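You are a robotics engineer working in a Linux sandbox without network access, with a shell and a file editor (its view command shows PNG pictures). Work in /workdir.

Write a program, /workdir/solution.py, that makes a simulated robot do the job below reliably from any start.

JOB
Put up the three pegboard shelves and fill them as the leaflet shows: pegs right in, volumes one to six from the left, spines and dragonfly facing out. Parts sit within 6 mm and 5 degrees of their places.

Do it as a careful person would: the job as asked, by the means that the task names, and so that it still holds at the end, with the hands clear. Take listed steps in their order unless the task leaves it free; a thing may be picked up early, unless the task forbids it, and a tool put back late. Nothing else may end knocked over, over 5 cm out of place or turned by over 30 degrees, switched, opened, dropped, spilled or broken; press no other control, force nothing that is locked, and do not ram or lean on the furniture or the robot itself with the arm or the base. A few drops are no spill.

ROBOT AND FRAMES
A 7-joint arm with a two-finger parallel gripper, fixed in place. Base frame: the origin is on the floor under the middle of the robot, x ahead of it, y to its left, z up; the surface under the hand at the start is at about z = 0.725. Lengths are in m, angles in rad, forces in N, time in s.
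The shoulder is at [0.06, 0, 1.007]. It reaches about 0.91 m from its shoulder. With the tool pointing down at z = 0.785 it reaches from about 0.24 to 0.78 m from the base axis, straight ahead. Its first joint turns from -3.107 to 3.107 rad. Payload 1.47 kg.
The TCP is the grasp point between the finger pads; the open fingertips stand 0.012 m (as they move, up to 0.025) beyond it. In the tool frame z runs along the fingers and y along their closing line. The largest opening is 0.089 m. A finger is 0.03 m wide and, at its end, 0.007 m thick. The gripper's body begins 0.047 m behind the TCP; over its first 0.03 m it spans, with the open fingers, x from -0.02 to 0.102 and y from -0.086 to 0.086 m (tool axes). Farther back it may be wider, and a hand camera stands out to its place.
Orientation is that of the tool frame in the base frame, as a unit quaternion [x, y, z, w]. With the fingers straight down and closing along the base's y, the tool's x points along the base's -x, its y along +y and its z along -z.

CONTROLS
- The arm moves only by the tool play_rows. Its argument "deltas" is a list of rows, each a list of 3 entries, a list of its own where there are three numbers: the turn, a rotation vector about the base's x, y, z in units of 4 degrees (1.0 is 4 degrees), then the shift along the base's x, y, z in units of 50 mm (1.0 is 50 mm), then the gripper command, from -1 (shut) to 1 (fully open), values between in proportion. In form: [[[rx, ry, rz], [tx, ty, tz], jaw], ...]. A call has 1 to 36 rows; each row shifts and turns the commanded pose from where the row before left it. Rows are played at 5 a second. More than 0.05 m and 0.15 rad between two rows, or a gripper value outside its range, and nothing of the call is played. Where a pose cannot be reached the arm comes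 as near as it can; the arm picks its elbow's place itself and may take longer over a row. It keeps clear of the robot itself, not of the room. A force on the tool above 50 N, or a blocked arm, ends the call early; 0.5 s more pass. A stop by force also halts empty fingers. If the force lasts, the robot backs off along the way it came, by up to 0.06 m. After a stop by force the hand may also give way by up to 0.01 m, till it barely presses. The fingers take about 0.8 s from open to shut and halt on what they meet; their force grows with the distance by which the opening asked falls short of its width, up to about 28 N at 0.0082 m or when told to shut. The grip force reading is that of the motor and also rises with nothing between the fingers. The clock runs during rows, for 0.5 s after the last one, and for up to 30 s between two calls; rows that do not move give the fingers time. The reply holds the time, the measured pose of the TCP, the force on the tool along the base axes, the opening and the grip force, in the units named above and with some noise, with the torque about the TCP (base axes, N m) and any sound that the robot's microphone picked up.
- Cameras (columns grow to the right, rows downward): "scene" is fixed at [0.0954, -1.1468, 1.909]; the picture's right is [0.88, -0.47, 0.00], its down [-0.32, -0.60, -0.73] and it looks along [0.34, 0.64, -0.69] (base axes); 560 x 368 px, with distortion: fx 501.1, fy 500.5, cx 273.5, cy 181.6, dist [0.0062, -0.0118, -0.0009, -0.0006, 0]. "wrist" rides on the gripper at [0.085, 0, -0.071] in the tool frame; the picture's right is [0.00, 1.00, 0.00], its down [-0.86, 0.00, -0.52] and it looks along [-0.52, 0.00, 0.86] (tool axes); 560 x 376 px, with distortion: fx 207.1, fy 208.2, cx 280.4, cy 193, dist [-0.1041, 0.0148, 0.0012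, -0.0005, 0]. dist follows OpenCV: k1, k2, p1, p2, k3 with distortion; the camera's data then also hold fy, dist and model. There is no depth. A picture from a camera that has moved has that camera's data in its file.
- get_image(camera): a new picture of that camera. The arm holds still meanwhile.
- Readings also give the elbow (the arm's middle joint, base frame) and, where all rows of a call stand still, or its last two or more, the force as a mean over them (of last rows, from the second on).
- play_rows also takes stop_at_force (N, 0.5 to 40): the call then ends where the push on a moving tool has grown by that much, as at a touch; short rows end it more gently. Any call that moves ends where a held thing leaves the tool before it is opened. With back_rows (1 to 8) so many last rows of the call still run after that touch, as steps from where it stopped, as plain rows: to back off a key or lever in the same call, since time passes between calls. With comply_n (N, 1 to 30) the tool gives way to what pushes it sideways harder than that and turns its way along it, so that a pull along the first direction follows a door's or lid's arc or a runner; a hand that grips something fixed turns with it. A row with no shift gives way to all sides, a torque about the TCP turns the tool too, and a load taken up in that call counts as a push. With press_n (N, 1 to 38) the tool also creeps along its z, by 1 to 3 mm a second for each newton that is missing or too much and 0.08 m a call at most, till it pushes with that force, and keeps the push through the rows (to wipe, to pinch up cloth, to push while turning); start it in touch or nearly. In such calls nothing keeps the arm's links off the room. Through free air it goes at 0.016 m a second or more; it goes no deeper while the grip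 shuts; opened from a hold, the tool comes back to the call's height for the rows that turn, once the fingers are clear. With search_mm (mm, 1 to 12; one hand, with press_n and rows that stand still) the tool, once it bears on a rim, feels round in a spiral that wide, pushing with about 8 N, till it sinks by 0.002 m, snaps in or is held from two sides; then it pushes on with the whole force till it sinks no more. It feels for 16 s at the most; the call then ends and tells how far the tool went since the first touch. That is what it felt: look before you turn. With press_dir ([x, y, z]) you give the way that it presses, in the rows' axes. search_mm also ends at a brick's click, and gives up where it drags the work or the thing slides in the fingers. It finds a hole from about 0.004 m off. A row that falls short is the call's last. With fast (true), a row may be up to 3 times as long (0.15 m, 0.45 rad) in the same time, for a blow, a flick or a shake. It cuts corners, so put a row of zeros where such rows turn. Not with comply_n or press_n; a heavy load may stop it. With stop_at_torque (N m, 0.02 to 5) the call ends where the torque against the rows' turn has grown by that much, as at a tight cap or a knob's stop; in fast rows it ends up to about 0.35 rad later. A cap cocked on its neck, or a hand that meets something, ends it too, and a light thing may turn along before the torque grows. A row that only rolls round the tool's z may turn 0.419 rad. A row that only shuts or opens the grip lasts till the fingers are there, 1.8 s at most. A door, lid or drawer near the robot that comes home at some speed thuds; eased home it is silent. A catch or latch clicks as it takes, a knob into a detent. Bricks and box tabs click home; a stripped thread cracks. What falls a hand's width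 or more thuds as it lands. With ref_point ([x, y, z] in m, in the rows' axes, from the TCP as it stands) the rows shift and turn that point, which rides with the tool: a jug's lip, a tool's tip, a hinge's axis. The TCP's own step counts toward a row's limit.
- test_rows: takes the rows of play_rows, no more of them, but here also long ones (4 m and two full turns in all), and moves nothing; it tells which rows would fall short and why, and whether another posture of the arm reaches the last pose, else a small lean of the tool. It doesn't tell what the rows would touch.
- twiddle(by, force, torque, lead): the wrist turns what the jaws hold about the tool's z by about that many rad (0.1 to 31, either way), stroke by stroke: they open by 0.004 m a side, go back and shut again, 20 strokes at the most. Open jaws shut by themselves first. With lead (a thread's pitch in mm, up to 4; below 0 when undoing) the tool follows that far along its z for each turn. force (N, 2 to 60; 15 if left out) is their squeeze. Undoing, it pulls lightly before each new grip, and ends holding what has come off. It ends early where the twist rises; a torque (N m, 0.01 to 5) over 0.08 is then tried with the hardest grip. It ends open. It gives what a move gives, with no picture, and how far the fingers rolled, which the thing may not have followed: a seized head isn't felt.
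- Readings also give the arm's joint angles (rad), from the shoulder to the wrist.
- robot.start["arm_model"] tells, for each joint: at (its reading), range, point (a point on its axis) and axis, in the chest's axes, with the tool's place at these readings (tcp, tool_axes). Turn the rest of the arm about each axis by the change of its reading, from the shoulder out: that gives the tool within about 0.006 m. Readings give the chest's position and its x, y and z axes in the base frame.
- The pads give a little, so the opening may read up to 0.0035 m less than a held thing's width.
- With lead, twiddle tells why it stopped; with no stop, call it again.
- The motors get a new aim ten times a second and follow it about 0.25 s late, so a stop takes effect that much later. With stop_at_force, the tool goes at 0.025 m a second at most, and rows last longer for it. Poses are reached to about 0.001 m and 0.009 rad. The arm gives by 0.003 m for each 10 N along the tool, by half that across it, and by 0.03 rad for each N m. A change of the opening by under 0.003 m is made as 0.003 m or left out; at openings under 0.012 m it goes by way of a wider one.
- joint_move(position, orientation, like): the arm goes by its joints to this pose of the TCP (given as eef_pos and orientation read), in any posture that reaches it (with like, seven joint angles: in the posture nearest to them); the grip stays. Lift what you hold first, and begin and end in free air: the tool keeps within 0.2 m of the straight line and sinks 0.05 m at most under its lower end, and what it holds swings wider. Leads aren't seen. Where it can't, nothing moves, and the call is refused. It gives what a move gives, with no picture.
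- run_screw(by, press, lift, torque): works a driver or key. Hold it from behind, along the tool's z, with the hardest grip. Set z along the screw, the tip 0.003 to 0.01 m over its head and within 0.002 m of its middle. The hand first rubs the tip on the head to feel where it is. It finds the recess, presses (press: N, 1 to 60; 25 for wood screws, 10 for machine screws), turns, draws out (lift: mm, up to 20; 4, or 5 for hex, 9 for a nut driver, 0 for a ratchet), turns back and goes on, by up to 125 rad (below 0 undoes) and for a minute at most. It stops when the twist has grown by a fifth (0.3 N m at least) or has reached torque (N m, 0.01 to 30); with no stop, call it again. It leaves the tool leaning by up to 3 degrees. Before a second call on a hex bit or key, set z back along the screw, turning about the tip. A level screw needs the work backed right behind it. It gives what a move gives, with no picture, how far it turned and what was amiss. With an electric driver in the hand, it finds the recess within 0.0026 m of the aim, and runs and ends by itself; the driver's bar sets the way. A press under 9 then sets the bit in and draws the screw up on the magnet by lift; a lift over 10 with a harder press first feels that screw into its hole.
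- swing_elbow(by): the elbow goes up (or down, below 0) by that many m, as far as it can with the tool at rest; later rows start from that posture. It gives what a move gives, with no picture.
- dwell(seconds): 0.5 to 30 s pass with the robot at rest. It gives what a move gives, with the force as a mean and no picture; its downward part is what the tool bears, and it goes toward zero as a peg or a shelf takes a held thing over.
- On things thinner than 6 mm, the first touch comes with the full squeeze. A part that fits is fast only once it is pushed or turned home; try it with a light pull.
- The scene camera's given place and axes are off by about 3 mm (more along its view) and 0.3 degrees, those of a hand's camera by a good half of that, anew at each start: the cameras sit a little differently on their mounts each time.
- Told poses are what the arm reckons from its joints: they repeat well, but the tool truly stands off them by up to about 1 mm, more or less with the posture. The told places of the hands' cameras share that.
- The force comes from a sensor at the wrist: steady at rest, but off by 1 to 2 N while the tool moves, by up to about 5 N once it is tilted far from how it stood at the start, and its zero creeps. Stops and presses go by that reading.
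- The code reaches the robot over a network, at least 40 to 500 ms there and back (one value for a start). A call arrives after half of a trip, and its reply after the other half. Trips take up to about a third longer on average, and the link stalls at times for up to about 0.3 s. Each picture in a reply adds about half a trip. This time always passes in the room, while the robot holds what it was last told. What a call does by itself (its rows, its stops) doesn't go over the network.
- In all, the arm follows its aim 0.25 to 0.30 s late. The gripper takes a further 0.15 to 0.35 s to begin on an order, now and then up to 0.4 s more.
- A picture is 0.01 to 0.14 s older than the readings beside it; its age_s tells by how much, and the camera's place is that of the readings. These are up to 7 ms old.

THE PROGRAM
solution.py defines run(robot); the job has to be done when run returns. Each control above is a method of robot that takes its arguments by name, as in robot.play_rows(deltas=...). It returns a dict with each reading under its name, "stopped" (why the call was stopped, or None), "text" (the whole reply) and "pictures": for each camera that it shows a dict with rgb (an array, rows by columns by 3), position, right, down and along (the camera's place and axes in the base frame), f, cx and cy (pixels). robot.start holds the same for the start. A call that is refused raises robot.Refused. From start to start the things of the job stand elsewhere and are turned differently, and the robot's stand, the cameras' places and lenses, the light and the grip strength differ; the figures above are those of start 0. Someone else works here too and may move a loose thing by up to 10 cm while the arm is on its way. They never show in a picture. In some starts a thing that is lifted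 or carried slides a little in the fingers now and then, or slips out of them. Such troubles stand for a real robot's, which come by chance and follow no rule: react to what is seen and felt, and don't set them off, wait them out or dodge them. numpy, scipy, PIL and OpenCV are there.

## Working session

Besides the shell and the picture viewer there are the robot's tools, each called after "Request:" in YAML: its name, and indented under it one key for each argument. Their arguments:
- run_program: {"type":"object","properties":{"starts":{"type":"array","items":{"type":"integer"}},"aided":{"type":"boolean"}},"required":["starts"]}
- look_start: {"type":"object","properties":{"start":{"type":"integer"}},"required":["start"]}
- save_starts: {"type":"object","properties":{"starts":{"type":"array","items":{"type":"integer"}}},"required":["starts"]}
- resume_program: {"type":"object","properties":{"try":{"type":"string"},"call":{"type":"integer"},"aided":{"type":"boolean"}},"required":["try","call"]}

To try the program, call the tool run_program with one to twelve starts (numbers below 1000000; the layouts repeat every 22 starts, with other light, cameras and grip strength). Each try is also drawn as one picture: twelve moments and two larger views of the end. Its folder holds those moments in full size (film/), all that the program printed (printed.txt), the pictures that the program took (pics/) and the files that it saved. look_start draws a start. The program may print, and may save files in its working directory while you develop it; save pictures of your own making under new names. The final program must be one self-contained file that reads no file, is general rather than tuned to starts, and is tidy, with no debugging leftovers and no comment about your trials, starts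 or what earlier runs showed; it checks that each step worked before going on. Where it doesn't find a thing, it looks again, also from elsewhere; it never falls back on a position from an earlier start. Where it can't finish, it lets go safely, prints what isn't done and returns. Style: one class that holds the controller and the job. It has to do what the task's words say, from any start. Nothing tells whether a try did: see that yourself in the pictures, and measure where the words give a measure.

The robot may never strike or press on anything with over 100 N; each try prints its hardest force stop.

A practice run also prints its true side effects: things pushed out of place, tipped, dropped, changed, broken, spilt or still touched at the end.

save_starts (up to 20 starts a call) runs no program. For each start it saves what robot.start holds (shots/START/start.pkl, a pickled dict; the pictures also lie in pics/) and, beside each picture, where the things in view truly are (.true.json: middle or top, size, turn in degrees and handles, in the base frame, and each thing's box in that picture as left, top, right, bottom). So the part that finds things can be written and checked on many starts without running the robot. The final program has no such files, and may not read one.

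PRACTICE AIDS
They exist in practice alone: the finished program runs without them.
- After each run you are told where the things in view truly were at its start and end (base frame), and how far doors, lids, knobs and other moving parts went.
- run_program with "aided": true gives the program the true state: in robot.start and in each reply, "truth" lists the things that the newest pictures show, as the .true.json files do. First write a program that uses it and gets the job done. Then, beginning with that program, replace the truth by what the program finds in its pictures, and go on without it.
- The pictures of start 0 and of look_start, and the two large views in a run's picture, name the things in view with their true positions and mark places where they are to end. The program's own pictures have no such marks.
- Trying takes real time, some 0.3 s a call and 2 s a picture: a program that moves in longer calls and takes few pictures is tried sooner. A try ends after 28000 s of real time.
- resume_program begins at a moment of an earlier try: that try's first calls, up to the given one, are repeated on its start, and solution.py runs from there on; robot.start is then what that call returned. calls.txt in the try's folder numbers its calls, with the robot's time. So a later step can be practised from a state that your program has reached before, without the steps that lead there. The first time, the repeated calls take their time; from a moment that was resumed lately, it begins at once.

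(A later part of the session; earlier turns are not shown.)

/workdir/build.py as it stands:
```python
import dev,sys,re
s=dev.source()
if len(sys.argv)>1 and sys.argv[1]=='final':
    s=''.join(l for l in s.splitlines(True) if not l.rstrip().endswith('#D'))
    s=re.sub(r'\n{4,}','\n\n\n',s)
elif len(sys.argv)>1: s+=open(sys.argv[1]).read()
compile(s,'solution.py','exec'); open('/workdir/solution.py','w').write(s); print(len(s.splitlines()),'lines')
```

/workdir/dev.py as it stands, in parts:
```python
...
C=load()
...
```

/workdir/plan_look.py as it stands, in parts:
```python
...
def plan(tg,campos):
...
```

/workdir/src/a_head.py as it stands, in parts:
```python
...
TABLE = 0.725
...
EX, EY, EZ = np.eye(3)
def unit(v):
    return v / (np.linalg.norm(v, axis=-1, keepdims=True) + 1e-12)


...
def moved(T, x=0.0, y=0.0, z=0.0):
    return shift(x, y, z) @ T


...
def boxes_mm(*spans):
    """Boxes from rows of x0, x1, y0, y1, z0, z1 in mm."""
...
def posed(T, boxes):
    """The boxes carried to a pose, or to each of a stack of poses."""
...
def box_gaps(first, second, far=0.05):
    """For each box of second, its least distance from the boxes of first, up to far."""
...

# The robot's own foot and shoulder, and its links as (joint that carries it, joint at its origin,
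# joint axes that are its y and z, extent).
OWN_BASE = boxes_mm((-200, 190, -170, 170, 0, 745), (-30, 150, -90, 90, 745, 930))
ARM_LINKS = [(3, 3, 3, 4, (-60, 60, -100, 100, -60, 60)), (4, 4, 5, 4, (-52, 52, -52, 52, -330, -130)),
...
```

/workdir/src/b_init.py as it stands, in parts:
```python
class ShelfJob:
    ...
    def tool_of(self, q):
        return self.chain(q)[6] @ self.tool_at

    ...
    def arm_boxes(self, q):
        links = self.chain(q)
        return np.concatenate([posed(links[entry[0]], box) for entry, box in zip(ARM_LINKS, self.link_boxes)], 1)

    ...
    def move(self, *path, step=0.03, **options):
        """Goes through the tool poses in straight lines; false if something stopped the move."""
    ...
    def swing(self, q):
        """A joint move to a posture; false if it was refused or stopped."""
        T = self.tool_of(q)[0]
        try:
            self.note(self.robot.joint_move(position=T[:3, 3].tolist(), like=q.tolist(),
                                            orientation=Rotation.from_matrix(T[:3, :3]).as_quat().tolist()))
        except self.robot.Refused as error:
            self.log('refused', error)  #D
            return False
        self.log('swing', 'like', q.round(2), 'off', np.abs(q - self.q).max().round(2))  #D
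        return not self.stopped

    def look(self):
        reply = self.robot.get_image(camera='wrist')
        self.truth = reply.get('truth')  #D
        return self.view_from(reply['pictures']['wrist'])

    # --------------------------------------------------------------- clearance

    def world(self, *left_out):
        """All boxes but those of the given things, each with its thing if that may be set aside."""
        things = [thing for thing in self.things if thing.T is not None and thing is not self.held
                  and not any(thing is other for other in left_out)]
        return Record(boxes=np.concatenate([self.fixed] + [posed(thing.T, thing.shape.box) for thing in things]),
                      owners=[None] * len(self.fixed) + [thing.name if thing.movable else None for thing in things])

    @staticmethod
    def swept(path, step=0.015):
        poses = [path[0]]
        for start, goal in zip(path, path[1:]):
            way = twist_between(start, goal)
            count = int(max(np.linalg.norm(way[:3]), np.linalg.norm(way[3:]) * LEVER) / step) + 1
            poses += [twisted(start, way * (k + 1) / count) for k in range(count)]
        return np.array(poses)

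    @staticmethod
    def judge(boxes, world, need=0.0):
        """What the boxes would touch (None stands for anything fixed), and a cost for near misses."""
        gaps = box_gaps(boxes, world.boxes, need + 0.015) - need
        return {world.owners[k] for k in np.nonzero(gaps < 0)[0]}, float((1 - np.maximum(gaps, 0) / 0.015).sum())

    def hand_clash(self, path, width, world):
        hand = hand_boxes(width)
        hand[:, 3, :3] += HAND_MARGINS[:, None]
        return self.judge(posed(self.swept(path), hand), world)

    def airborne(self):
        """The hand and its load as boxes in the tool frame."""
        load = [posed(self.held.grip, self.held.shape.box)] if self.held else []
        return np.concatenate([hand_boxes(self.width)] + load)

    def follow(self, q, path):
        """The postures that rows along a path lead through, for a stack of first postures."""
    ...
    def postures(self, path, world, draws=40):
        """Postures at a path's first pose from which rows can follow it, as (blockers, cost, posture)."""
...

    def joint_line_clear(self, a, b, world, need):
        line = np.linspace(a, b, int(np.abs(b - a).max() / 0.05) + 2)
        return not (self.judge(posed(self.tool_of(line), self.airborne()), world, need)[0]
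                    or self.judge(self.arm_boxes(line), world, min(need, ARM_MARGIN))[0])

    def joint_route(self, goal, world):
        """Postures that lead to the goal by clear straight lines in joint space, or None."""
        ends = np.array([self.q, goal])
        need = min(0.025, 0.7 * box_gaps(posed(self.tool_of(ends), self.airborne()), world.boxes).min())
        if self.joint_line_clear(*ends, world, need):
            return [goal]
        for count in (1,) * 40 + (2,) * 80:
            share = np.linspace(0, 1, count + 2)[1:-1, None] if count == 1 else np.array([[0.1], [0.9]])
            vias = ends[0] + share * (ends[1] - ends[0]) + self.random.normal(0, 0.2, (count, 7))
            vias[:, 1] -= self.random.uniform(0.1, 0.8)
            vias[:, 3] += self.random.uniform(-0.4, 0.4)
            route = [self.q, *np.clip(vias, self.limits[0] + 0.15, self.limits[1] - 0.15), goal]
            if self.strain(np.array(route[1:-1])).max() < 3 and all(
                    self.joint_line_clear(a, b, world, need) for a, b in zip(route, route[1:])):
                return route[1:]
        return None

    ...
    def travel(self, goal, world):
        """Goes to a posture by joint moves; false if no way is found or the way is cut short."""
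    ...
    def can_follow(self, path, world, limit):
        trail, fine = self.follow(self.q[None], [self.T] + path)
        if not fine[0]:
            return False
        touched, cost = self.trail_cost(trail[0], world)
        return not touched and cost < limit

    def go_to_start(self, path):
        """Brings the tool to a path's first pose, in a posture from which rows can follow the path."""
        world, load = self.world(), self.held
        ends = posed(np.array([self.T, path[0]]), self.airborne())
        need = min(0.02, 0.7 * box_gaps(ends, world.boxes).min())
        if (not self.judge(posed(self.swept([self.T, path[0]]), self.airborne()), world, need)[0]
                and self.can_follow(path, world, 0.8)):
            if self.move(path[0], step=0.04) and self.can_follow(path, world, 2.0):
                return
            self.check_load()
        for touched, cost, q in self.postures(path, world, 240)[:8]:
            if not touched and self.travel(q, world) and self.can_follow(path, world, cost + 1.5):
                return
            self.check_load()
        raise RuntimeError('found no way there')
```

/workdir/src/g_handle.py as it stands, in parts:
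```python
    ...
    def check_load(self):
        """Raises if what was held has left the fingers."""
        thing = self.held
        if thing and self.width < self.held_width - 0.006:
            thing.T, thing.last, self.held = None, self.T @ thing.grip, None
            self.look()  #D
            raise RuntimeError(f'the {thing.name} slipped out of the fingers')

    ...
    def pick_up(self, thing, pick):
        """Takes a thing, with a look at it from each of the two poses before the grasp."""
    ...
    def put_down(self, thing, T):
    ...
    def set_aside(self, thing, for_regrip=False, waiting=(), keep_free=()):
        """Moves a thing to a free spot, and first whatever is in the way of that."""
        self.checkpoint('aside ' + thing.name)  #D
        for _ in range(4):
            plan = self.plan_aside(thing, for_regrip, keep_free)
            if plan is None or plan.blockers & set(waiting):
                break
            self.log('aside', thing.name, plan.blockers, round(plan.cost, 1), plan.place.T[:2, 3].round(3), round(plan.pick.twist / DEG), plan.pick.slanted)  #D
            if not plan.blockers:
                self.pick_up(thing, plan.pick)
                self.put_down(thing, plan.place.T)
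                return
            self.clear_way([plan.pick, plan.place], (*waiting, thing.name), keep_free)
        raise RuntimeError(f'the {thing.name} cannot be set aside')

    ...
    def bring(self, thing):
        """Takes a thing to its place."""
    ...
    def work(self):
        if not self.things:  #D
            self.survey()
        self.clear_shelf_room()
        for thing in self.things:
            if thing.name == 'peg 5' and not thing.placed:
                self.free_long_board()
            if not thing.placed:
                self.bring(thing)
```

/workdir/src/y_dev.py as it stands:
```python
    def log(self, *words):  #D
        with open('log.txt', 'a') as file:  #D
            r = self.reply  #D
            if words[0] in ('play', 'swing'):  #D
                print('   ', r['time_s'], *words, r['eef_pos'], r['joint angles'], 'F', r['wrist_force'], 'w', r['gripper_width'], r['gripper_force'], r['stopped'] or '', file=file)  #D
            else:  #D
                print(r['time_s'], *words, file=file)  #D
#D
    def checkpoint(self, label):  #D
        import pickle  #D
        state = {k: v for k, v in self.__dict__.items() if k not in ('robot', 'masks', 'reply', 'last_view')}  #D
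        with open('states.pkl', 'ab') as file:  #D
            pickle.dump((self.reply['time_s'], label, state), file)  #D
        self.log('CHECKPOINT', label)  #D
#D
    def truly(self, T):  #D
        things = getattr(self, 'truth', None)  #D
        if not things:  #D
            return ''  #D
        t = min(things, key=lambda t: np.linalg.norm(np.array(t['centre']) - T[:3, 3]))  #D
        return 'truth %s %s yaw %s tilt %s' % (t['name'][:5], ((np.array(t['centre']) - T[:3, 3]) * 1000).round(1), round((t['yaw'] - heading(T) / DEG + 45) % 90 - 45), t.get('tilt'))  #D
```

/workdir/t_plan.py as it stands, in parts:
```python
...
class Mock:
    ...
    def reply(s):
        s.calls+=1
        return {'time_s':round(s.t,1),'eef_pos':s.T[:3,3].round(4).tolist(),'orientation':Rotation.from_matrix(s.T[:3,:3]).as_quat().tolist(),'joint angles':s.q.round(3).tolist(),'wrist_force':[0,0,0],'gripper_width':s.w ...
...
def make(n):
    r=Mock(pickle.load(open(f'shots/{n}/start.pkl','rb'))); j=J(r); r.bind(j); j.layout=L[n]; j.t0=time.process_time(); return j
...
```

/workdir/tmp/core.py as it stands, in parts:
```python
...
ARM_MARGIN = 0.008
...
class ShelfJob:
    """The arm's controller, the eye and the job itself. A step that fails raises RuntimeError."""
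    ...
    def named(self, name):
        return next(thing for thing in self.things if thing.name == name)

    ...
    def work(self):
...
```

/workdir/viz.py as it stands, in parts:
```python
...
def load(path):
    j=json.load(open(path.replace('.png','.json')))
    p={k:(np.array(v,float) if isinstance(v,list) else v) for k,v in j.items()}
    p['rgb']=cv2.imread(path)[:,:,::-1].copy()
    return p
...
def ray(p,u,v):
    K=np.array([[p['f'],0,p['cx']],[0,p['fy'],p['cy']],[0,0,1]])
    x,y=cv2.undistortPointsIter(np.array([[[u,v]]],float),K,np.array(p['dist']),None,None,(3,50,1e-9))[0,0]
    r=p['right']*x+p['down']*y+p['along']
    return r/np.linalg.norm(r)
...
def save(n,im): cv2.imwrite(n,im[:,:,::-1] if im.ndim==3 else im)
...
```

View /workdir/shots/7/pics/000_scene.png

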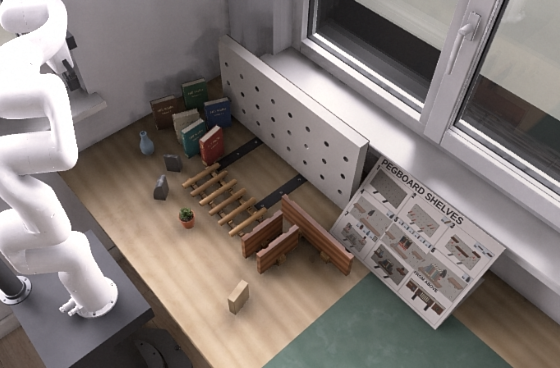

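```bash
cd /workdir && cat viz.py | head -40; python -c "
import viz,numpy as np
for s in (7,0,3,12):
    p=viz.load(f'shots/{s}/pics/000_scene.png')
    print(p['position'])
from PIL import Image
ims=[Image.open(f'shots/{s}/pics/000_scene.png').crop((0,0,200,368)) for s in (7,0,3,12)]
m=Image.new('RGB',(800,368))
for i,im in enumerate(ims): m.paste(im,(200*i,0))
m.save('tmp/m.png')
"
```

```text
import cv2, json, numpy as np, glob
def load(path):
    j=json.load(open(path.replace('.png','.json')))
    p={k:(np.array(v,float) if isinstance(v,list) else v) for k,v in j.items()}
    p['rgb']=cv2.imread(path)[:,:,::-1].copy()
    return p
def proj(p,X):
    d=X-p['position']; z=d@p['along']; x=d@p['right']/z; y=d@p['down']/z
    k1,k2,p1,p2,k3=p['dist']; r2=x*x+y*y; g=1+r2*(k1+r2*(k2+r2*k3))
    xd=x*g+2*p1*x*y+p2*(r2+2*x*x); yd=y*g+p1*(r2+2*y*y)+2*p2*x*y
    u=p['f']*xd+p['cx']; v=p['fy']*yd+p['cy']
    bad=(z<=0.005)|(r2>5)
    return np.stack([np.where(bad,-1e4,u),np.where(bad,-1e4,v)],-1)
def ray(p,u,v):
    K=np.array([[p['f'],0,p['cx']],[0,p['fy'],p['cy']],[0,0,1]])
    x,y=cv2.undistortPointsIter(np.array([[[u,v]]],float),K,np.array(p['dist']),None,None,(3,50,1e-9))[0,0]
    r=p['right']*x+p['down']*y+p['along']
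    return r/np.linalg.norm(r)
def rect(p,o,a,b,w,h,res,interp=cv2.INTER_CUBIC):
    U,V=np.meshgrid(np.arange(int(w/res))*res,np.arange(int(h/res))*res)
    X=np.array(o)+U[...,None]*np.array(a)+V[...,None]*np.array(b)
    uv=proj(p,X).astype(np.float32)
    return cv2.remap(p['rgb'],uv[...,0],uv[...,1],interp)
def save(n,im): cv2.imwrite(n,im[:,:,::-1] if im.ndim==3 else im)
def grid(ims,c):
    ims=list(ims)
    while len(ims)%c: ims.append(np.zeros_like(ims[0]))
    return np.vstack([np.hstack(ims[i:i+c]) for i in range(0,len(ims),c)])
def tri(obs):
    A=np.zeros((3,3));b=np.zeros(3)
    for p,u,v in obs:
        r=ray(p,u,v); M=np.eye(3)-np.outer(r,r); A+=M; b+=M@p['position']
    X=np.linalg.solve(A,b)
    return X,[np.round(proj(p,X)-[u,v],1).tolist() for p,u,v in obs]
[ 0.0309 -0.8017  2.088 ]
[ 0.0954 -1.1468  1.909 ]
[ 0.2234 -0.9948  1.6504]
[ 0.0026 -0.926   1.6051]
```

View /workdir/tmp/m.png

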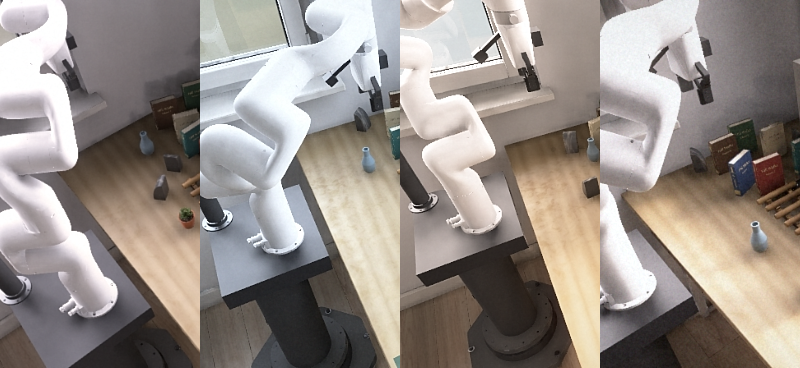

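```bash
cd /workdir && python -c "
import viz,numpy as np
for s,u,v in ((7,12,290),(0,18,220),(3,24,202)):
    p=viz.load(f'shots/{s}/pics/000_scene.png'); r=viz.ray(p,u,v); print((p['position']+r*(0.745-p['position'][2])/r[2]).round(3))
"; cat t_plan.py
```

```text
[-0.114  0.184  0.745]
[-0.108  0.165  0.745]
[-0.099  0.162  0.745]
from dev import *
import time,traceback
from scipy.spatial.transform import Rotation
np.set_printoptions(suppress=True,linewidth=200)
L=pickle.load(open('tmp/layouts.pkl','rb'))
class Mock:
    class Refused(Exception): pass
    def __init__(s,start): s.start=start; s.t=0; s.calls=0
    def bind(s,j): s.j=j; s.q=j.q.copy(); s.T=j.T.copy(); s.w=0.0889; s.want=None
    def reply(s):
        s.calls+=1
        return {'time_s':round(s.t,1),'eef_pos':s.T[:3,3].round(4).tolist(),'orientation':Rotation.from_matrix(s.T[:3,:3]).as_quat().tolist(),'joint angles':s.q.round(3).tolist(),'wrist_force':[0,0,0],'gripper_width':s.w,'gripper_force':0,'stopped':None,'text':''}
    def play_rows(s,deltas,**o):
        for r,t,jaw in deltas:
            s.T=C.twisted(s.T,np.r_[np.array(t)*.05,np.array(r)*4*C.DEG])
            q,ok=s.j.solve(s.T,s.q[None],6); s.q=q[0]
            if not ok[0]: print('   !! row fell short',s.T[:3,3].round(3))
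            s.w=.0889*(jaw+1)/2
            if jaw==-1 and s.want: s.w=s.want
            s.t+=.2
        s.t+=.7
        return s.reply()
    def joint_move(s,position,like,orientation):
        s.q=np.array(like); s.T=s.j.tool_of(s.q)[0]; s.t+=3
        return s.reply()
class J(C.ShelfJob):
    verbose=False
    def look(s): return None
    def truly(s,T): return ''
    def checkpoint(s,l): pass
    def refit(s,thing,views,*a,**k): return Record(T=thing.T,score=1)
    def see_grip(s): pass
    def pick_up(s,thing,pick):
        s.robot.want=pick.hold.width; super().pick_up(thing,pick)
        s.log('   hold',thing.name,pick.hold.T[:3,3].round(3),'z',pick.path[2][:3,2].round(2))
    def let_go(s,*a): s.robot.want=None; super().let_go(*a)
    def log(s,*w):
        if w[0] in('plan','aside') or s.verbose and w[0] not in('play',): print(round(s.robot.t),round(time.process_time()-s.t0),*w)
    def survey(s):
        l=s.layout; s.board=B=l['board']
        B[2,3]=.725; s.things=[s.new_thing(*x) for x in C.LEAFLET]
        for t in s.things: t.T=l['things'][t.name]; t.movable=t.kind not in('peg','long board','short board')
        s.fixed=np.concatenate([s.fixed,C.posed(B,C.FURNITURE)]+[C.posed(t.T,C.HOLDERS[t.kind]) for t in s.things if not t.movable])
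        for t in s.things:
            if t.kind=='short board' and t.T[1,2]>0: t.T=t.T@C.turn(C.EX*np.pi)
        s.things=[t for t in s.things if t.T is not None]
def make(n):
    r=Mock(pickle.load(open(f'shots/{n}/start.pkl','rb'))); j=J(r); r.bind(j); j.layout=L[n]; j.t0=time.process_time(); return j
if __name__=='__main__':
  for n in sys.argv[1:]:
    J.verbose=n.endswith('v'); n=int(n.rstrip('v'))
    j=make(n); print('== layout',n)
    try: j.work(); print('OK',j.robot.t,j.robot.calls)
    except RuntimeError as e: print('FAILED',e,[f.name for f in traceback.extract_tb(e.__traceback__)])
```

```bash
cd /workdir && python - <<'EOF'
import re
p='src/a_head.py'; s=open(p).read()
s=s.replace("# The robot's own foot and shoulder, and its links as","# The robot's own stand, shoulder and post, and its links as")
s=s.replace("OWN_BASE = boxes_mm((-200, 190, -170, 170, 0, 745), (-30, 150, -90, 90, 745, 930))","OWN_BASE = boxes_mm((-200, 190, -170, 170, 0, 745), (-30, 150, -90, 90, 745, 930), (-150, -65, 125, 215, 745, 1800))")
open(p,'w').write(s)
p='src/b_init.py'; s=open(p).read()
i=s.index("    def go_to_start(self, path):")
s=s[:i]+'''    def go_straight(self, path, world):
        """Goes to a path's first pose by rows, if that is clear and leaves the arm fit for the rest."""
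        ends = posed(np.array([self.T, path[0]]), self.airborne())
        need = min(0.02, 0.7 * box_gaps(ends, world.boxes).min())
        return (not self.judge(posed(self.swept([self.T, path[0]]), self.airborne()), world, need)[0]
                and self.can_follow(path, world, 0.8) and self.move(path[0], step=0.04)
                and self.can_follow(path, world, 2.0))

    def go_by_joints(self, path, world):
        """Goes to a path's first pose by joint moves, trying one sort of posture after another."""
        tried = []
        for touched, cost, q in self.postures(path, world, 240):
            if touched or len(tried) > 3 or any(np.abs(q - other).max() < 0.5 for other in tried):
                continue
            tried.append(q)
            if self.travel(q, world) and self.can_follow(path, world, cost + 1.5):
                return True
            self.check_load()
        return False

    def rise(self, height):
        """Lifts the tool, and draws it in where the arm would be too stretched; false if it cannot."""
        world, inward = self.world(), unit((self.points[1] - self.T[:3, 3]) * (1, 1, 0))
        for way in (EZ, unit(EZ + 0.5 * inward), unit(EZ + 1.5 * inward), inward):
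            goal = moved(self.T, way * height)
            if (not self.judge(posed(self.swept([self.T, goal])[1:], self.airborne()), world, -0.002)[0]
                    and self.can_follow([goal], world, 5.0)):
                return self.move(goal)
        return False

    def go_to_start(self, path):
        """Brings the tool to a path's first pose, in a posture from which rows can follow the path.

        Joint moves need more room than rows, so where they are refused they begin and end higher up.
        """
        world, inward = self.world(), unit((self.points[1] - path[0][:3, 3]) * (1, 1, 0))
        if self.go_straight(path, world):
            return
        self.check_load()
        if self.go_by_joints(path, world):
            return
        for height, back in ((0.06, 0.02), (0.1, 0.08), (0.16, 0.02), (0.2, 0.1)):
            entry = [moved(path[0], height * EZ + back * inward)] + path
            if self.T[2, 3] < TABLE + 0.4:
                self.rise(0.06)
            self.check_load()
            if (self.go_straight(entry, world) or self.go_by_joints(entry, world)) and self.move(path[0]):
                return
        self.check_load()
        raise RuntimeError('the arm found no way there')
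'''
s=s.replace("""            self.log('refused', error)  #D""","""            self.log('refused', q.round(2), T[:3, 3].round(3))  #D""").replace("except self.robot.Refused as error:","except self.robot.Refused:")
s=s.replace("""        self.truth = reply.get('truth')  #D
""","""        self.truth = reply.get('truth')  #D
        self.audit()  #D
""")
open(p,'w').write(s)
p='src/y_dev.py'; s=open(p).read()
s+='''#D
    def audit(self):  #D
        known = [(t, self.T @ t.grip if t is self.held else t.T) for t in self.things if t.T is not None]  #D
        seen = self.__dict__.setdefault('audited', set())  #D
        for t in self.truth or []:  #D
            word = {'book': 'volume', 'short board': 'short', 'long board': 'long', 'plant': 'succul'}  #D
            same = [(k, T) for k, T in known if word.get(k.kind, k.kind) in t['name']] or known  #D
            if same:  #D
                k, T = min(same, key=lambda e: np.linalg.norm(np.array(t['centre']) - e[1][:3, 3]))  #D
                off = ((np.array(t['centre']) - T[:3, 3]) * 1000).round()  #D
                key = (t['name'], tuple(np.round(t['centre'], 2)))  #D
                if np.linalg.norm(off) > (3.5 if k is self.held else 6) and key not in seen:  #D
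                    seen.add(key)  #D
                    self.log('AUDIT', t['name'], t['centre'], t['yaw'], t.get('tilt'), 'nearest', k.name, off, 'HELD' * (k is self.held))  #D
'''
open(p,'w').write(s)
p='src/g_handle.py'; s=open(p).read()
s=s.replace("""            if not thing.placed:
                self.bring(thing)""","""            if not thing.placed and thing.T is not None:
                self.bring(thing)""")
s=s.replace("""        self.pick_up(thing, plan.pick)
        self.put_down(thing, plan.place.T)
        thing.movable = False""","""        self.pick_up(thing, plan.pick)
        self.put_down(thing, plan.place.T)
        thing.movable = False""")
open(p,'w').write(s)
EOF
python build.py && python t_plan.py 8 | tail -3
```

```text
1589 lines
171 6 plan peg 2 (set(), 4.8, 0, False)
207 7 plan peg 3 (set(), 4.7, 0, False)
FAILED the arm found no way there ['<module>', 'work', 'bring', 'pick_up', 'pick_up', 'go_to_start']
```

```bash
cd /workdir && cat > tmp/d1.py <<'EOF'
import sys; sys.path.insert(0,'/workdir')
from t_plan import *
j=make(8)
old=C.ShelfJob.go_to_start
def g(s,path):
    try: old(s,path)
    except RuntimeError:
        W=s.world()
        print('q',s.q.round(2),s.T[:3,3]); print([ (t,round(c,1),q.round(2)) for t,c,q in s.postures(path,W,240)[:3]]); print([T[:3,3].round(3) for T in path])
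        print([ (t,round(c,1),q.round(2)) for t,c,q in s.postures(path,s.world(s.named('peg 3')),240)[:3]])
        raise
C.ShelfJob.go_to_start=g
j.work()
EOF
python tmp/d1.py 2>&1 | grep -v '^  ' | tail -8
```

```text
171 6 plan peg 2 (set(), 4.8, 0, False)
207 7 plan peg 3 (set(), 4.7, 0, False)
q [ 2.08  0.47 -1.72  2.62  0.21 -0.44  0.38] [0.5742 0.1494 1.0165]
[(set(), np.float64(1.2), array([ 0.09,  0.04, -0.3 ,  2.83, -0.27, -0.72,  0.1 ])), (set(), np.float64(1.2), array([ 0.1 ,  0.04, -0.3 ,  2.83, -0.27, -0.72,  0.1 ])), (set(), np.float64(1.2), array([ 0.1 ,  0.04, -0.3 ,  2.83, -0.27, -0.72,  0.1 ]))]
[array([ 0.532, -0.038,  0.912]), array([ 0.532, -0.038,  0.809]), array([ 0.532, -0.038,  0.759])]
[(set(), np.float64(1.2), array([ 0.13,  0.04, -0.33,  2.83, -0.27, -0.72,  0.1 ])), (set(), np.float64(1.2), array([ 0.14,  0.04, -0.34,  2.83, -0.27, -0.72,  0.1 ])), (set(), np.float64(1.2), array([ 0.05,  0.04, -0.25,  2.83, -0.26, -0.72,  0.1 ]))]
Traceback (most recent call last):
RuntimeError: the arm found no way there
```

```bash
cd /workdir && python - <<'EOF'
p='src/b_init.py'; s=open(p).read()
a=s.index("    def joint_line_clear"); b=s.index("        for count in (1,) * 40")
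s=s[:a]+'''    @staticmethod
    def leeway(boxes, world, wanted):
        """The clearance to keep from each box of the world: as wanted, or less where the boxes are nearer already."""
        gaps = box_gaps(boxes, world.boxes)
        return np.minimum(wanted, np.minimum(0.7 * gaps, gaps - 0.001))

    def joint_line_clear(self, a, b, world, needs):
        line = np.linspace(a, b, int(np.abs(b - a).max() / 0.05) + 2)
        return not (self.judge(posed(self.tool_of(line), self.airborne()), world, needs[0])[0]
                    or self.judge(self.arm_boxes(line), world, needs[1])[0])

    def joint_route(self, goal, world):
        """Postures that lead to the goal by clear straight lines in joint space, or None."""
        ends = np.array([self.q, goal])
        needs = (self.leeway(posed(self.tool_of(ends), self.airborne()), world, 0.025),
                 self.leeway(self.arm_boxes(ends), world, 2 * ARM_MARGIN))
        if self.joint_line_clear(*ends, world, needs):
            return [goal]
'''+s[b:]
s=s.replace("self.joint_line_clear(a, b, world, need) for a, b","self.joint_line_clear(a, b, world, needs) for a, b")
s=s.replace("gaps = box_gaps(boxes, world.boxes, need + 0.015) - need","gaps = box_gaps(boxes, world.boxes, np.max(need) + 0.015) - need")
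s=s.replace('''        ends = posed(np.array([self.T, path[0]]), self.airborne())
        need = min(0.02, 0.7 * box_gaps(ends, world.boxes).min())
''','''        need = self.leeway(posed(np.array([self.T, path[0]]), self.airborne()), world, 0.025)
''')
open(p,'w').write(s)
EOF
cat plan_all.sh; python t_plan.py 8v | grep -B8 -A3 'plan peg 3' | cut -c1-150; ./plan_all.sh 0 1 3 4 5 6 7 8 9 10 11
```

```text
#!/bin/bash
A=""; B=""; k=0; for n in "$@"; do if (( k++ % 2 )); then B="$B $n"; else A="$A $n"; fi; done
export OMP_NUM_THREADS=1 OPENBLAS_NUM_THREADS=1
timeout 570 python t_plan.py $A > tmp/a.txt 2>&1 &  timeout 570 python t_plan.py $B > tmp/b.txt 2>&1; wait
cat tmp/a.txt tmp/b.txt | awk '/== layout/{printf "\n%s: ",$3} / aside .*set\(\)/{printf "%s%s ",substr($4,1,2),substr($5,1,3)} / plan /{t=$2} /^OK|^FAILED|!!|Error/{printf "| cpu %s %s",t,$0}' | sed 's/set//g' | cut -c1-250
189 6    hold peg 2 [-0.017  0.     0.013] z [ 0.74 -0.   -0.67]
192 6 swing like [-1.06  0.6   1.44  2.23 -1.86  0.65  1.65] off 0.0
196 6 peck 0.0 0.0 10.010152383668235
199 6 peg depth 38.010151047886346
199 6 released off [ 2. -0. -1.  0. -0.  0.]
206 7 swing like [-0.28  0.01  0.56  2.25 -2.3   0.34  2.45] off 0.0
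209 7 pushed [ 4.   0.   0.1  0.  -0.  -0. ]
212 7 DONE peg 2 [ 0. -0.  0.  0.  0.  0.] 
212 7 plan peg 3 (set(), 5.3, 0, False)
215 7 swing like [-0.13  0.04 -0.07  2.83 -0.25 -0.72  0.08] off 0.0
227 7    hold peg 3 [-0.017  0.     0.013] z [ 0.83  0.   -0.56]
230 8 swing like [ 0.84  0.33 -0.89  2.61 -0.34 -0.61  0.52] off 0.0

0: leboo vo1 vo2 pl vo3 loboa vo5 fr riboo | cpu 39 OK 1048.3000000000538 588
3: vo3 pl vo5 leboo loboa vo1 vo3 vo6 riboo | cpu 35 OK 1018.5000000000549 579
5: vo1 vo3 fr pl loboa vo4 va vo2 vo6 riboo | cpu 37 OK 1080.7000000000528 610
7: vo1 vo3 vo4 leboo pl vo5 riboo | cpu 29 OK 964.5000000000434 548
9: vo3 vo5 pl leboo vo1 pl vo2 fr | cpu 34 OK 952.3000000000458 542
11: vo1 vo3 vo5 vo6 va loboa pl vo4 leboo | cpu 38 OK 1058.8000000000536 593
1: vo1 vo3 vo4 vo5 pl loboa vo2 riboo | cpu 35 OK 1003.000000000048 571
4: vo1 vo3 vo4 pl vo5 vo2 riboo | cpu 30 OK 961.7000000000465 544
6: vo4 vo1 vo6 va pl vo3 loboa fr vo5 leboo | cpu 38 OK 1101.7000000000553 615
8: vo3 vo4 vo5 vo1 loboa pl riboo leboo | cpu 35 OK 1004.0000000000513 566
10: vo2 vo3 vo4 vo6 va vo5 loboa vo1 fr | cpu 35 OK 1022.6000000000502 571
```

```bash
cd /workdir && python build.py
```

```text
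1595 lines
```

Request:
run_program:
  starts: [7,8,3,5]
  aided: true

```text
start 7: the program crashed; ended at 1294 s after 744 calls; force stops 0; side effects: none; picture: runs/015_start7/film.png
truly, at the start (base frame, m): oak peg middle [0.55, 0.158, 0.746], turned -90.0 degrees; oak peg middle [0.55, 0.112, 0.746], turned -90.0 degrees; short walnut board middle [0.54, -0.175, 0.783], turned 0.0 degrees; oak peg middle [0.55, 0.062, 0.746], turned -90.0 degrees; oak peg middle [0.55, 0.012, 0.746], turned -90.0 degrees; long walnut board middle [0.66, -0.28, 0.783], turned -90.0 degrees; oak peg middle [0.55, -0.038, 0.746], turned -90.0 degrees; oak peg middle [0.55, -0.092, 0.746], turned -90.0 degrees; short walnut board middle [0.54, -0.245, 0.783], turned 0.0 degrees; blue pocket volume middle [0.746, 0.316, 0.79], turned -111.0 degrees; green pocket volume middle [0.743, 0.449, 0.79], turned -107.0 degrees; red pocket volume middle [0.637, 0.205, 0.79], turned -79.0 degrees; cream pocket volume middle [0.628, 0.337, 0.79], turned -110.0 degrees; teal pocket volume middle [0.614, 0.274, 0.79], turned -87.0 degrees; brown pocket volume middle [0.609, 0.447, 0.79], turned -107.0 degrees; small black bookend middle [0.511, 0.262, 0.765], turned 40.0 degrees
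truly, at the end (base frame, m): short walnut board middle [0.762, 0.291, 0.9], turned 90.0 degrees; oak peg middle [0.777, 0.171, 0.808], turned -91.0 degrees; oak peg middle [0.777, -0.07, 0.808], turned -90.0 degrees; long walnut board middle [0.762, 0.049, 0.82], turned 90.0 degrees; oak peg middle [0.777, -0.15, 0.968], turned -90.0 degrees; oak peg middle [0.777, -0.23, 0.968], turned -89.0 degrees; short walnut board middle [0.762, -0.189, 0.98], turned 90.0 degrees; blue pocket volume middle [0.762, 0.108, 0.893], turned -90.0 degrees; green pocket volume middle [0.759, 0.085, 0.893], turned -90.0 degrees; red pocket volume middle [0.759, 0.063, 0.893], turned -90.0 degrees; cream pocket volume middle [0.76, 0.04, 0.893], turned -90.0 degrees; teal pocket volume middle [0.76, 0.016, 0.893], turned -90.0 degrees; brown pocket volume middle [0.767, -0.006, 0.893], turned -90.0 degrees; small black bookend middle [0.772, -0.042, 0.853], turned -85.0 degrees; small black bookend middle [0.758, 0.14, 0.868], turned 90.0 degrees; dragonfly plaque middle [0.361, -0.282, 0.769], turned -165.0 degrees
Traceback (most recent call last):
  File "solution.py", line 1595, in run
    ShelfJob(robot).work()
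    ~~~~~~~~~~~~~~~~~~~~^^
  File "solution.py", line 1554, in work
    self.bring(thing)
    ~~~~~~~~~~^^^^^^^
  File "solution.py", line 1518, in bring
    self.put_down(thing, plan.place.T)
    ~~~~~~~~~~~~~^^^^^^^^^^^^^^^^^^^^^
  File "solution.py", line 1438, in put_down
    self.carry(way_in[1])
    ~~~~~~~~~~^^^^^^^^^^^
  File "solution.py", line 1355, in carry
    self.check_load()
    ~~~~~~~~~~~~~~~^^
  File "solution.py", line 1351, in check_load
    raise RuntimeError(f'the {thing.name} slipped out of the fingers')
RuntimeError: the right bookend slipped out of the fingers

start 8: the program crashed; ended at 845 s after 497 calls; force stops 0; side effects: jade plant is still touched; picture: runs/015_start8/film.png
truly, at the start (base frame, m): oak peg middle [0.55, 0.058, 0.746], turned -90.0 degrees; oak peg middle [0.55, 0.012, 0.746], turned -90.0 degrees; short walnut board middle [0.54, -0.275, 0.783], turned 0.0 degrees; oak peg middle [0.55, -0.038, 0.746], turned -90.0 degrees; oak peg middle [0.55, -0.088, 0.746], turned -90.0 degrees; long walnut board middle [0.66, -0.38, 0.783], turned -90.0 degrees; oak peg middle [0.55, -0.138, 0.746], turned -90.0 degrees; oak peg middle [0.55, -0.192, 0.746], turned -90.0 degrees; short walnut board middle [0.54, -0.345, 0.783], turned 0.0 degrees; blue pocket volume middle [0.521, 0.117, 0.79], turned -82.0 degrees; green pocket volume middle [0.734, 0.393, 0.79], turned -64.0 degrees; red pocket volume middle [0.638, 0.113, 0.79], turned -90.0 degrees; cream pocket volume middle [0.693, 0.254, 0.79], turned -120.0 degrees; teal pocket volume middle [0.658, 0.177, 0.79], turned -64.0 degrees; brown pocket volume middle [0.601, 0.319, 0.79], turned -89.0 degrees; small black bookend middle [0.391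, 0.37, 0.765], turned 102.0 degrees
truly, at the end (base frame, m): oak peg middle [0.777, 0.23, 0.888], turned -90.0 degrees; oak peg middle [0.777, 0.15, 0.888], turned -90.0 degrees; short walnut board middle [0.762, 0.189, 0.9], turned 90.0 degrees; oak peg middle [0.777, 0.07, 0.808], turned -91.0 degrees; oak peg middle [0.777, -0.17, 0.808], turned -90.0 degrees; long walnut board middle [0.762, -0.048, 0.82], turned 90.0 degrees; oak peg middle [0.777, -0.25, 0.968], turned -90.0 degrees; oak peg middle [0.777, -0.331, 0.968], turned -89.0 degrees; short walnut board middle [0.762, -0.291, 0.98], turned 90.0 degrees; blue pocket volume middle [0.405, -0.701, 0.79], turned -154.0 degrees; green pocket volume middle [0.734, 0.393, 0.79], turned -64.0 degrees; red pocket volume middle [0.345, -0.552, 0.79], turned -153.0 degrees; cream pocket volume middle [0.435, -0.491, 0.79], turned -143.0 degrees; brown pocket volume middle [0.601, 0.319, 0.79], turned -89.0 degrees; small black bookend middle [0.391, 0.37, 0.765], turned 102.0 degrees; small black bookend middle [0.489, 0.228, 0.765], turned 10.0 degrees
Traceback (most recent call last):
  File "solution.py", line 1595, in run
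    ShelfJob(robot).work()
    ~~~~~~~~~~~~~~~~~~~~^^
  File "solution.py", line 1554, in work
    self.bring(thing)
    ~~~~~~~~~~^^^^^^^
  File "solution.py", line 1508, in bring
    self.set_aside(thing, for_regrip=True)
    ~~~~~~~~~~~~~~^^^^^^^^^^^^^^^^^^^^^^^^
  File "solution.py", line 1494, in set_aside
    self.clear_way([plan.pick, plan.place], (*waiting, thing.name), keep_free)
    ~~~~~~~~~~~~~~^^^^^^^^^^^^^^^^^^^^^^^^^^^^^^^^^^^^^^^^^^^^^^^^^^^^^^^^^^^^
  File "solution.py", line 1480, in clear_way
    self.set_aside(self.named(name), waiting=waiting, keep_free=keep_free)
    ~~~~~~~~~~~~~~^^^^^^^^^^^^^^^^^^^^^^^^^^^^^^^^^^^^^^^^^^^^^^^^^^^^^^^^
  File "solution.py", line 1492, in set_aside
    self.put_down(thing, plan.place.T)
    ~~~~~~~~~~~~~^^^^^^^^^^^^^^^^^^^^^
  File "solution.py", line 1437, in put_down
    self.go_to_start(way_in + way_out)
    ~~~~~~~~~~~~~~~~^^^^^^^^^^^^^^^^^^
  File "solution.py", line 695, in go_to_start
    raise RuntimeError('the arm found no way there')
RuntimeError: the arm found no way there

start 3: the program ran to its end; ended at 1414 s after 899 calls; force stops 0; side effects: none; picture: runs/015_start3/film.png
truly, at the start (base frame, m): oak peg middle [0.55, 0.008, 0.746], turned -90.0 degrees; oak peg middle [0.55, -0.038, 0.746], turned -90.0 degrees; short walnut board middle [0.54, -0.325, 0.783], turned 0.0 degrees; oak peg middle [0.55, -0.088, 0.746], turned -90.0 degrees; oak peg middle [0.55, -0.138, 0.746], turned -90.0 degrees; long walnut board middle [0.66, -0.43, 0.783], turned -90.0 degrees; oak peg middle [0.55, -0.188, 0.746], turned -90.0 degrees; oak peg middle [0.55, -0.242, 0.746], turned -90.0 degrees; short walnut board middle [0.54, -0.395, 0.783], turned 0.0 degrees; blue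 pocket volume middle [0.614, 0.153, 0.79], turned -93.0 degrees; green pocket volume middle [0.642, 0.322, 0.79], turned -94.0 degrees; red pocket volume middle [0.739, 0.106, 0.79], turned -53.0 degrees; cream pocket volume middle [0.552, 0.206, 0.79], turned -75.0 degrees; teal pocket volume middle [0.585, 0.061, 0.79], turned -72.0 degrees; brown pocket volume middle [0.611, 0.273, 0.79], turned -85.0 degrees; small black bookend middle [0.432, 0.233, 0.765], turned -110.0 degrees
truly, at the end (base frame, m): oak peg middle [0.777, 0.18, 0.888], turned -90.0 degrees; oak peg middle [0.777, 0.1, 0.888], turned -90.0 degrees; short walnut board middle [0.762, 0.14, 0.9], turned 90.0 degrees; oak peg middle [0.777, -0.22, 0.808], turned -90.0 degrees; long walnut board middle [0.762, -0.1, 0.82], turned 90.0 degrees; oak peg middle [0.777, -0.3, 0.968], turned -89.0 degrees; oak peg middle [0.777, -0.381, 0.968], turned -89.0 degrees; short walnut board middle [0.762, -0.341, 0.98], turned 90.0 degrees; blue pocket volume middle [0.762, -0.042, 0.893], turned -90.0 degrees; green pocket volume middle [0.76, -0.064, 0.893], turned -90.0 degrees; red pocket volume middle [0.761, -0.088, 0.893], turned -90.0 degrees; cream pocket volume middle [0.76, -0.111, 0.893], turned -90.0 degrees; teal pocket volume middle [0.76, -0.134, 0.893], turned -90.0 degrees; brown pocket volume middle [0.761, -0.158, 0.893], turned -90.0 degrees; small black bookend middle [0.76, -0.19, 0.868], turned -90.0 degrees; small black bookend middle [0.761, -0.011, 0.868], turned 90.0 degrees

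start 5: the program crashed; ended at 174 s after 111 calls; force stops 0; side effects: none; picture: runs/015_start5/film.png
truly, at the start (base frame, m): oak peg middle [0.55, 0.058, 0.746], turned -90.0 degrees; oak peg middle [0.55, 0.012, 0.746], turned -90.0 degrees; short walnut board middle [0.54, -0.275, 0.783], turned 0.0 degrees; oak peg middle [0.55, -0.038, 0.746], turned -90.0 degrees; oak peg middle [0.55, -0.088, 0.746], turned -90.0 degrees; long walnut board middle [0.66, -0.38, 0.783], turned -90.0 degrees; oak peg middle [0.55, -0.138, 0.746], turned -90.0 degrees; oak peg middle [0.55, -0.192, 0.746], turned -90.0 degrees; short walnut board middle [0.54, -0.345, 0.783], turned 0.0 degrees; blue pocket volume middle [0.717, 0.213, 0.79], turned -109.0 degrees; green pocket volume middle [0.516, 0.333, 0.79], turned -103.0 degrees; red pocket volume middle [0.691, 0.116, 0.79], turned -91.0 degrees; cream pocket volume middle [0.595, 0.252, 0.79], turned -108.0 degrees; teal pocket volume middle [0.527, 0.141, 0.79], turned -91.0 degrees; brown pocket volume middle [0.675, 0.349, 0.79], turned -126.0 degrees; small black bookend middle [0.505, 0.211, 0.765], turned 94.0 degrees
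truly, at the end (base frame, m): oak peg middle [0.55, 0.058, 0.746], turned -90.0 degrees; oak peg middle [0.55, 0.012, 0.746], turned -90.0 degrees; short walnut board middle [0.54, -0.275, 0.783], turned 0.0 degrees; oak peg middle [0.55, -0.038, 0.746], turned -90.0 degrees; oak peg middle [0.55, -0.088, 0.746], turned -90.0 degrees; long walnut board middle [0.66, -0.38, 0.783], turned -90.0 degrees; oak peg middle [0.55, -0.138, 0.746], turned -90.0 degrees; oak peg middle [0.55, -0.192, 0.746], turned -90.0 degrees; short walnut board middle [0.54, -0.345, 0.783], turned 0.0 degrees; blue pocket volume middle [0.344, -0.548, 0.79], turned -153.0 degrees; green pocket volume middle [0.516, 0.333, 0.79], turned -103.0 degrees; red pocket volume middle [0.434, -0.49, 0.79], turned -142.0 degrees; cream pocket volume middle [0.595, 0.252, 0.79], turned -108.0 degrees; brown pocket volume middle [0.675, 0.349, 0.79], turned -126.0 degrees; small black bookend middle [0.504, 0.408, 0.765], turned 99.0 degrees; dragonfly plaque middle [0.732, -0.291, 0.736], turned -53.0 degrees
Traceback (most recent call last):
  File "solution.py", line 1595, in run
    ShelfJob(robot).work()
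    ~~~~~~~~~~~~~~~~~~~~^^
  File "solution.py", line 1549, in work
    self.clear_shelf_room()
    ~~~~~~~~~~~~~~~~~~~~~^^
  File "solution.py", line 1534, in clear_shelf_room
    self.set_aside(thing)
    ~~~~~~~~~~~~~~^^^^^^^
  File "solution.py", line 1491, in set_aside
    self.pick_up(thing, plan.pick)
    ~~~~~~~~~~~~^^^^^^^^^^^^^^^^^^
  File "solution.py", line 1394, in pick_up
    self.carry(over)
    ~~~~~~~~~~^^^^^^
  File "solution.py", line 1355, in carry
    self.check_load()
    ~~~~~~~~~~~~~~~^^
  File "solution.py", line 1351, in check_load
    raise RuntimeError(f'the {thing.name} slipped out of the fingers')
RuntimeError: the frame slipped out of the fingers
```

View /workdir/runs/015_start3/film.png

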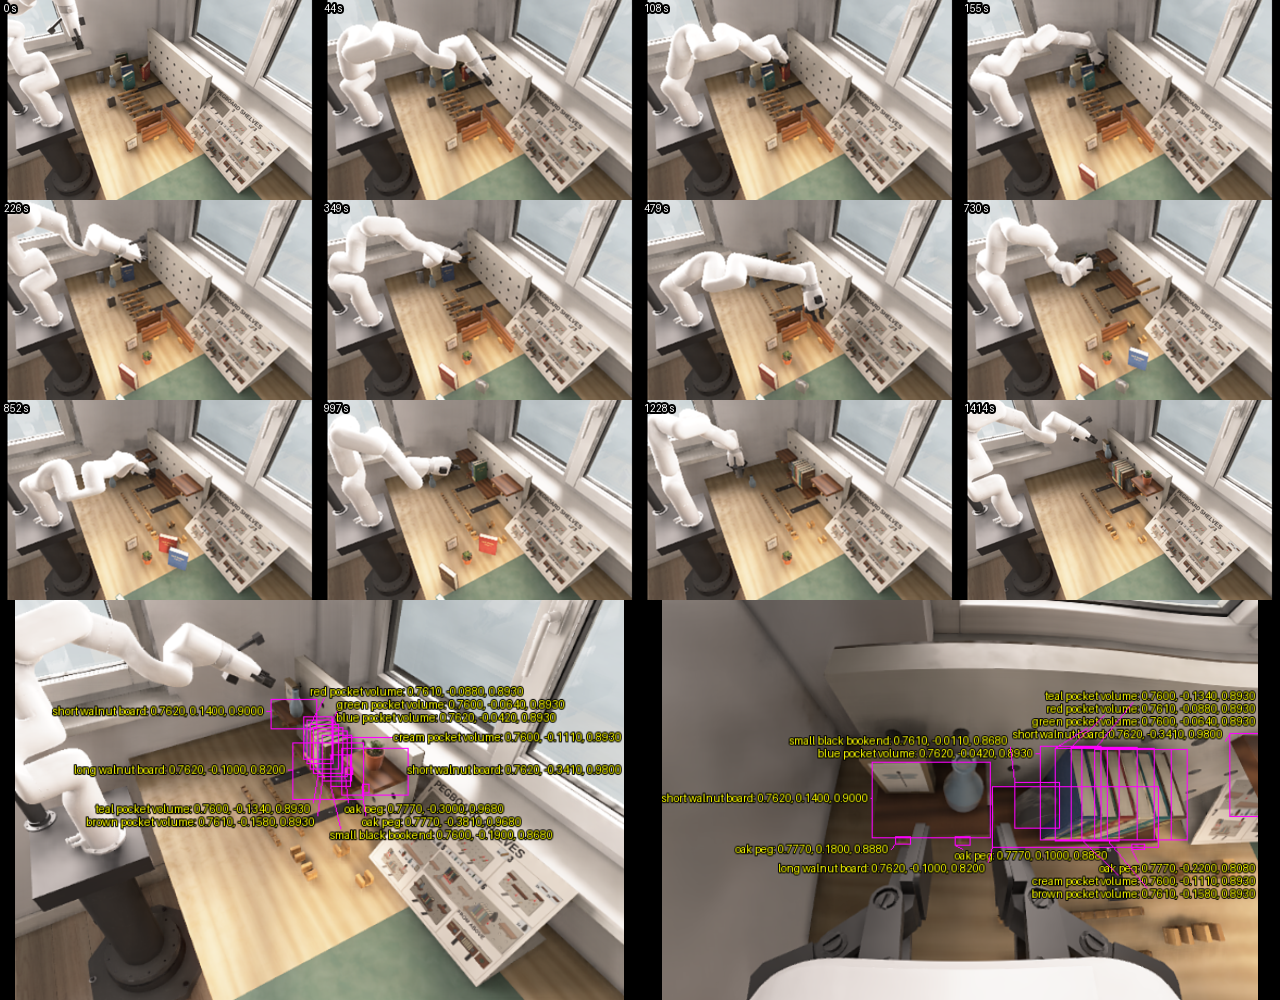

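```bash
cd /workdir; for s in 3 7 8 5; do echo == $s; grep -E 'AUDIT' runs/015_start$s/log.txt | cut -c1-170; done; grep -E 'DONE|pushed' runs/015_start3/log.txt | tail -n 22| sed -E 's/  +/ /g' | cut -c1-140
```

```text
== 3
== 7
985.4 AUDIT green pocket volume [0.747, 0.465, 0.79] -83.0 1 nearest volume 2 [5. 0. 0.] HELD
990.0 AUDIT green pocket volume [0.736, 0.458, 0.955] -82.0 12 nearest volume 2 [5. 0. 1.] HELD
996.7 AUDIT green pocket volume [0.735, 0.079, 0.919] -89.0 3 nearest volume 2 [ 5.  0. -0.] HELD
1293.1 AUDIT brown pocket volume [0.767, -0.006, 0.893] -90.0 2 nearest volume 6 [6. 2. 0.] 
1293.1 AUDIT small black bookend [0.772, -0.042, 0.853] -85.0 88 nearest left bookend [  11. -182.  -15.] 
== 8
686.9 AUDIT long walnut board [0.741, -0.049, 0.844] 90.0 2 nearest long board [0. 4. 0.] HELD
== 5
603.4 DONE peg 6 [-2.5 -0.5 0. 0. 0. 0.6] truth oak p [-0.6 1.2 -2. ] yaw 1 tilt 92
643.6 DONE long board [ 8.8 -6.4 0. 0. -0. -3.3] truth long [0.1 2.1 0.1] yaw 0 tilt 2
729.8 DONE left board [-6.7 1.1 0. 0. 0. 1.8] truth short [-0.1 1.1 0.1] yaw 0 tilt 2
784.4 DONE right board [-3.3 5. 0. 0. -0. 1.2] truth short [0.4 0.1 0.1] yaw 0 tilt 2
867.6 pushed [ 0.7 -0.1 0. -0.2 -0.1 0.1]
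870.6 DONE left bookend [-0.3 -0.4 0. -0. 0. -0.4] truth oak p [ 14.5 31.1 -59.9] yaw 0 tilt 92
908.0 DONE volume 1 [-0.8 -0. 0. 0. -0. -0.1] truth blue [-0.4 1.1 0.1] yaw 0 tilt 2
994.3 pushed [-0.3 -0. -0.2 -0. -0.1 0.4]
997.3 DONE volume 2 [ 4.7 -1.1 0. 0. 0. 0.1] truth green [-2.4 2.3 0.1] yaw 0 tilt 2
1042.8 pushed [ 0.6 0.2 0.7 -0.3 0.2 -0.2]
1045.8 DONE volume 3 [ 6.4 -1.3 0. -0. 0. 0.1] truth red p [-1.4 1.5 0.1] yaw 0 tilt 2
1093.4 pushed [-0.2 -0.9 -0.5 -0.1 -0. 0. ]
1097.2 DONE volume 4 [-0.7 -0. 0. -0. 0. -0.6] truth cream [-1.4 0.7 0.1] yaw 0 tilt 2
1148.2 pushed [-0.7 -1.4 -0.4 0.2 0.2 0.2]
1151.4 DONE volume 5 [-3. 0.7 0. -0. -0. 0. ] truth teal [-2.3 1.9 0.1] yaw 0 tilt 2
1204.1 pushed [-0.3 0.7 1.1 0.1 0.3 -0.1]
1207.1 DONE volume 6 [ 1.1 0.4 0. -0. -0. -0.8] truth brown [-1.3 1.1 0.1] yaw 0 tilt 2
1297.2 pushed [-0.9 0.4 0.1 0.1 0.1 -0.4]
1300.3 DONE right bookend [-2.2 3.4 0. 0. -0. 5.7] truth small [-2.3 1.1 0.1] yaw 0 tilt 2
1337.4 DONE plant [ 0.4 0.6 0. 0. 0. -0. ] truth short [ 0.4 0.1 -47.9] yaw 0 tilt 2
1375.3 DONE frame [ 0.1 -1. 0. -0. -0. -0.2] truth short [-15.7 -28.8 -52.5] yaw 0 tilt 2
1413.6 DONE vase [ 1.1 -2.1 0. -0. 0. 0.1] truth short [ 4.8 41.1 -55.3] yaw 0 tilt 2
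```

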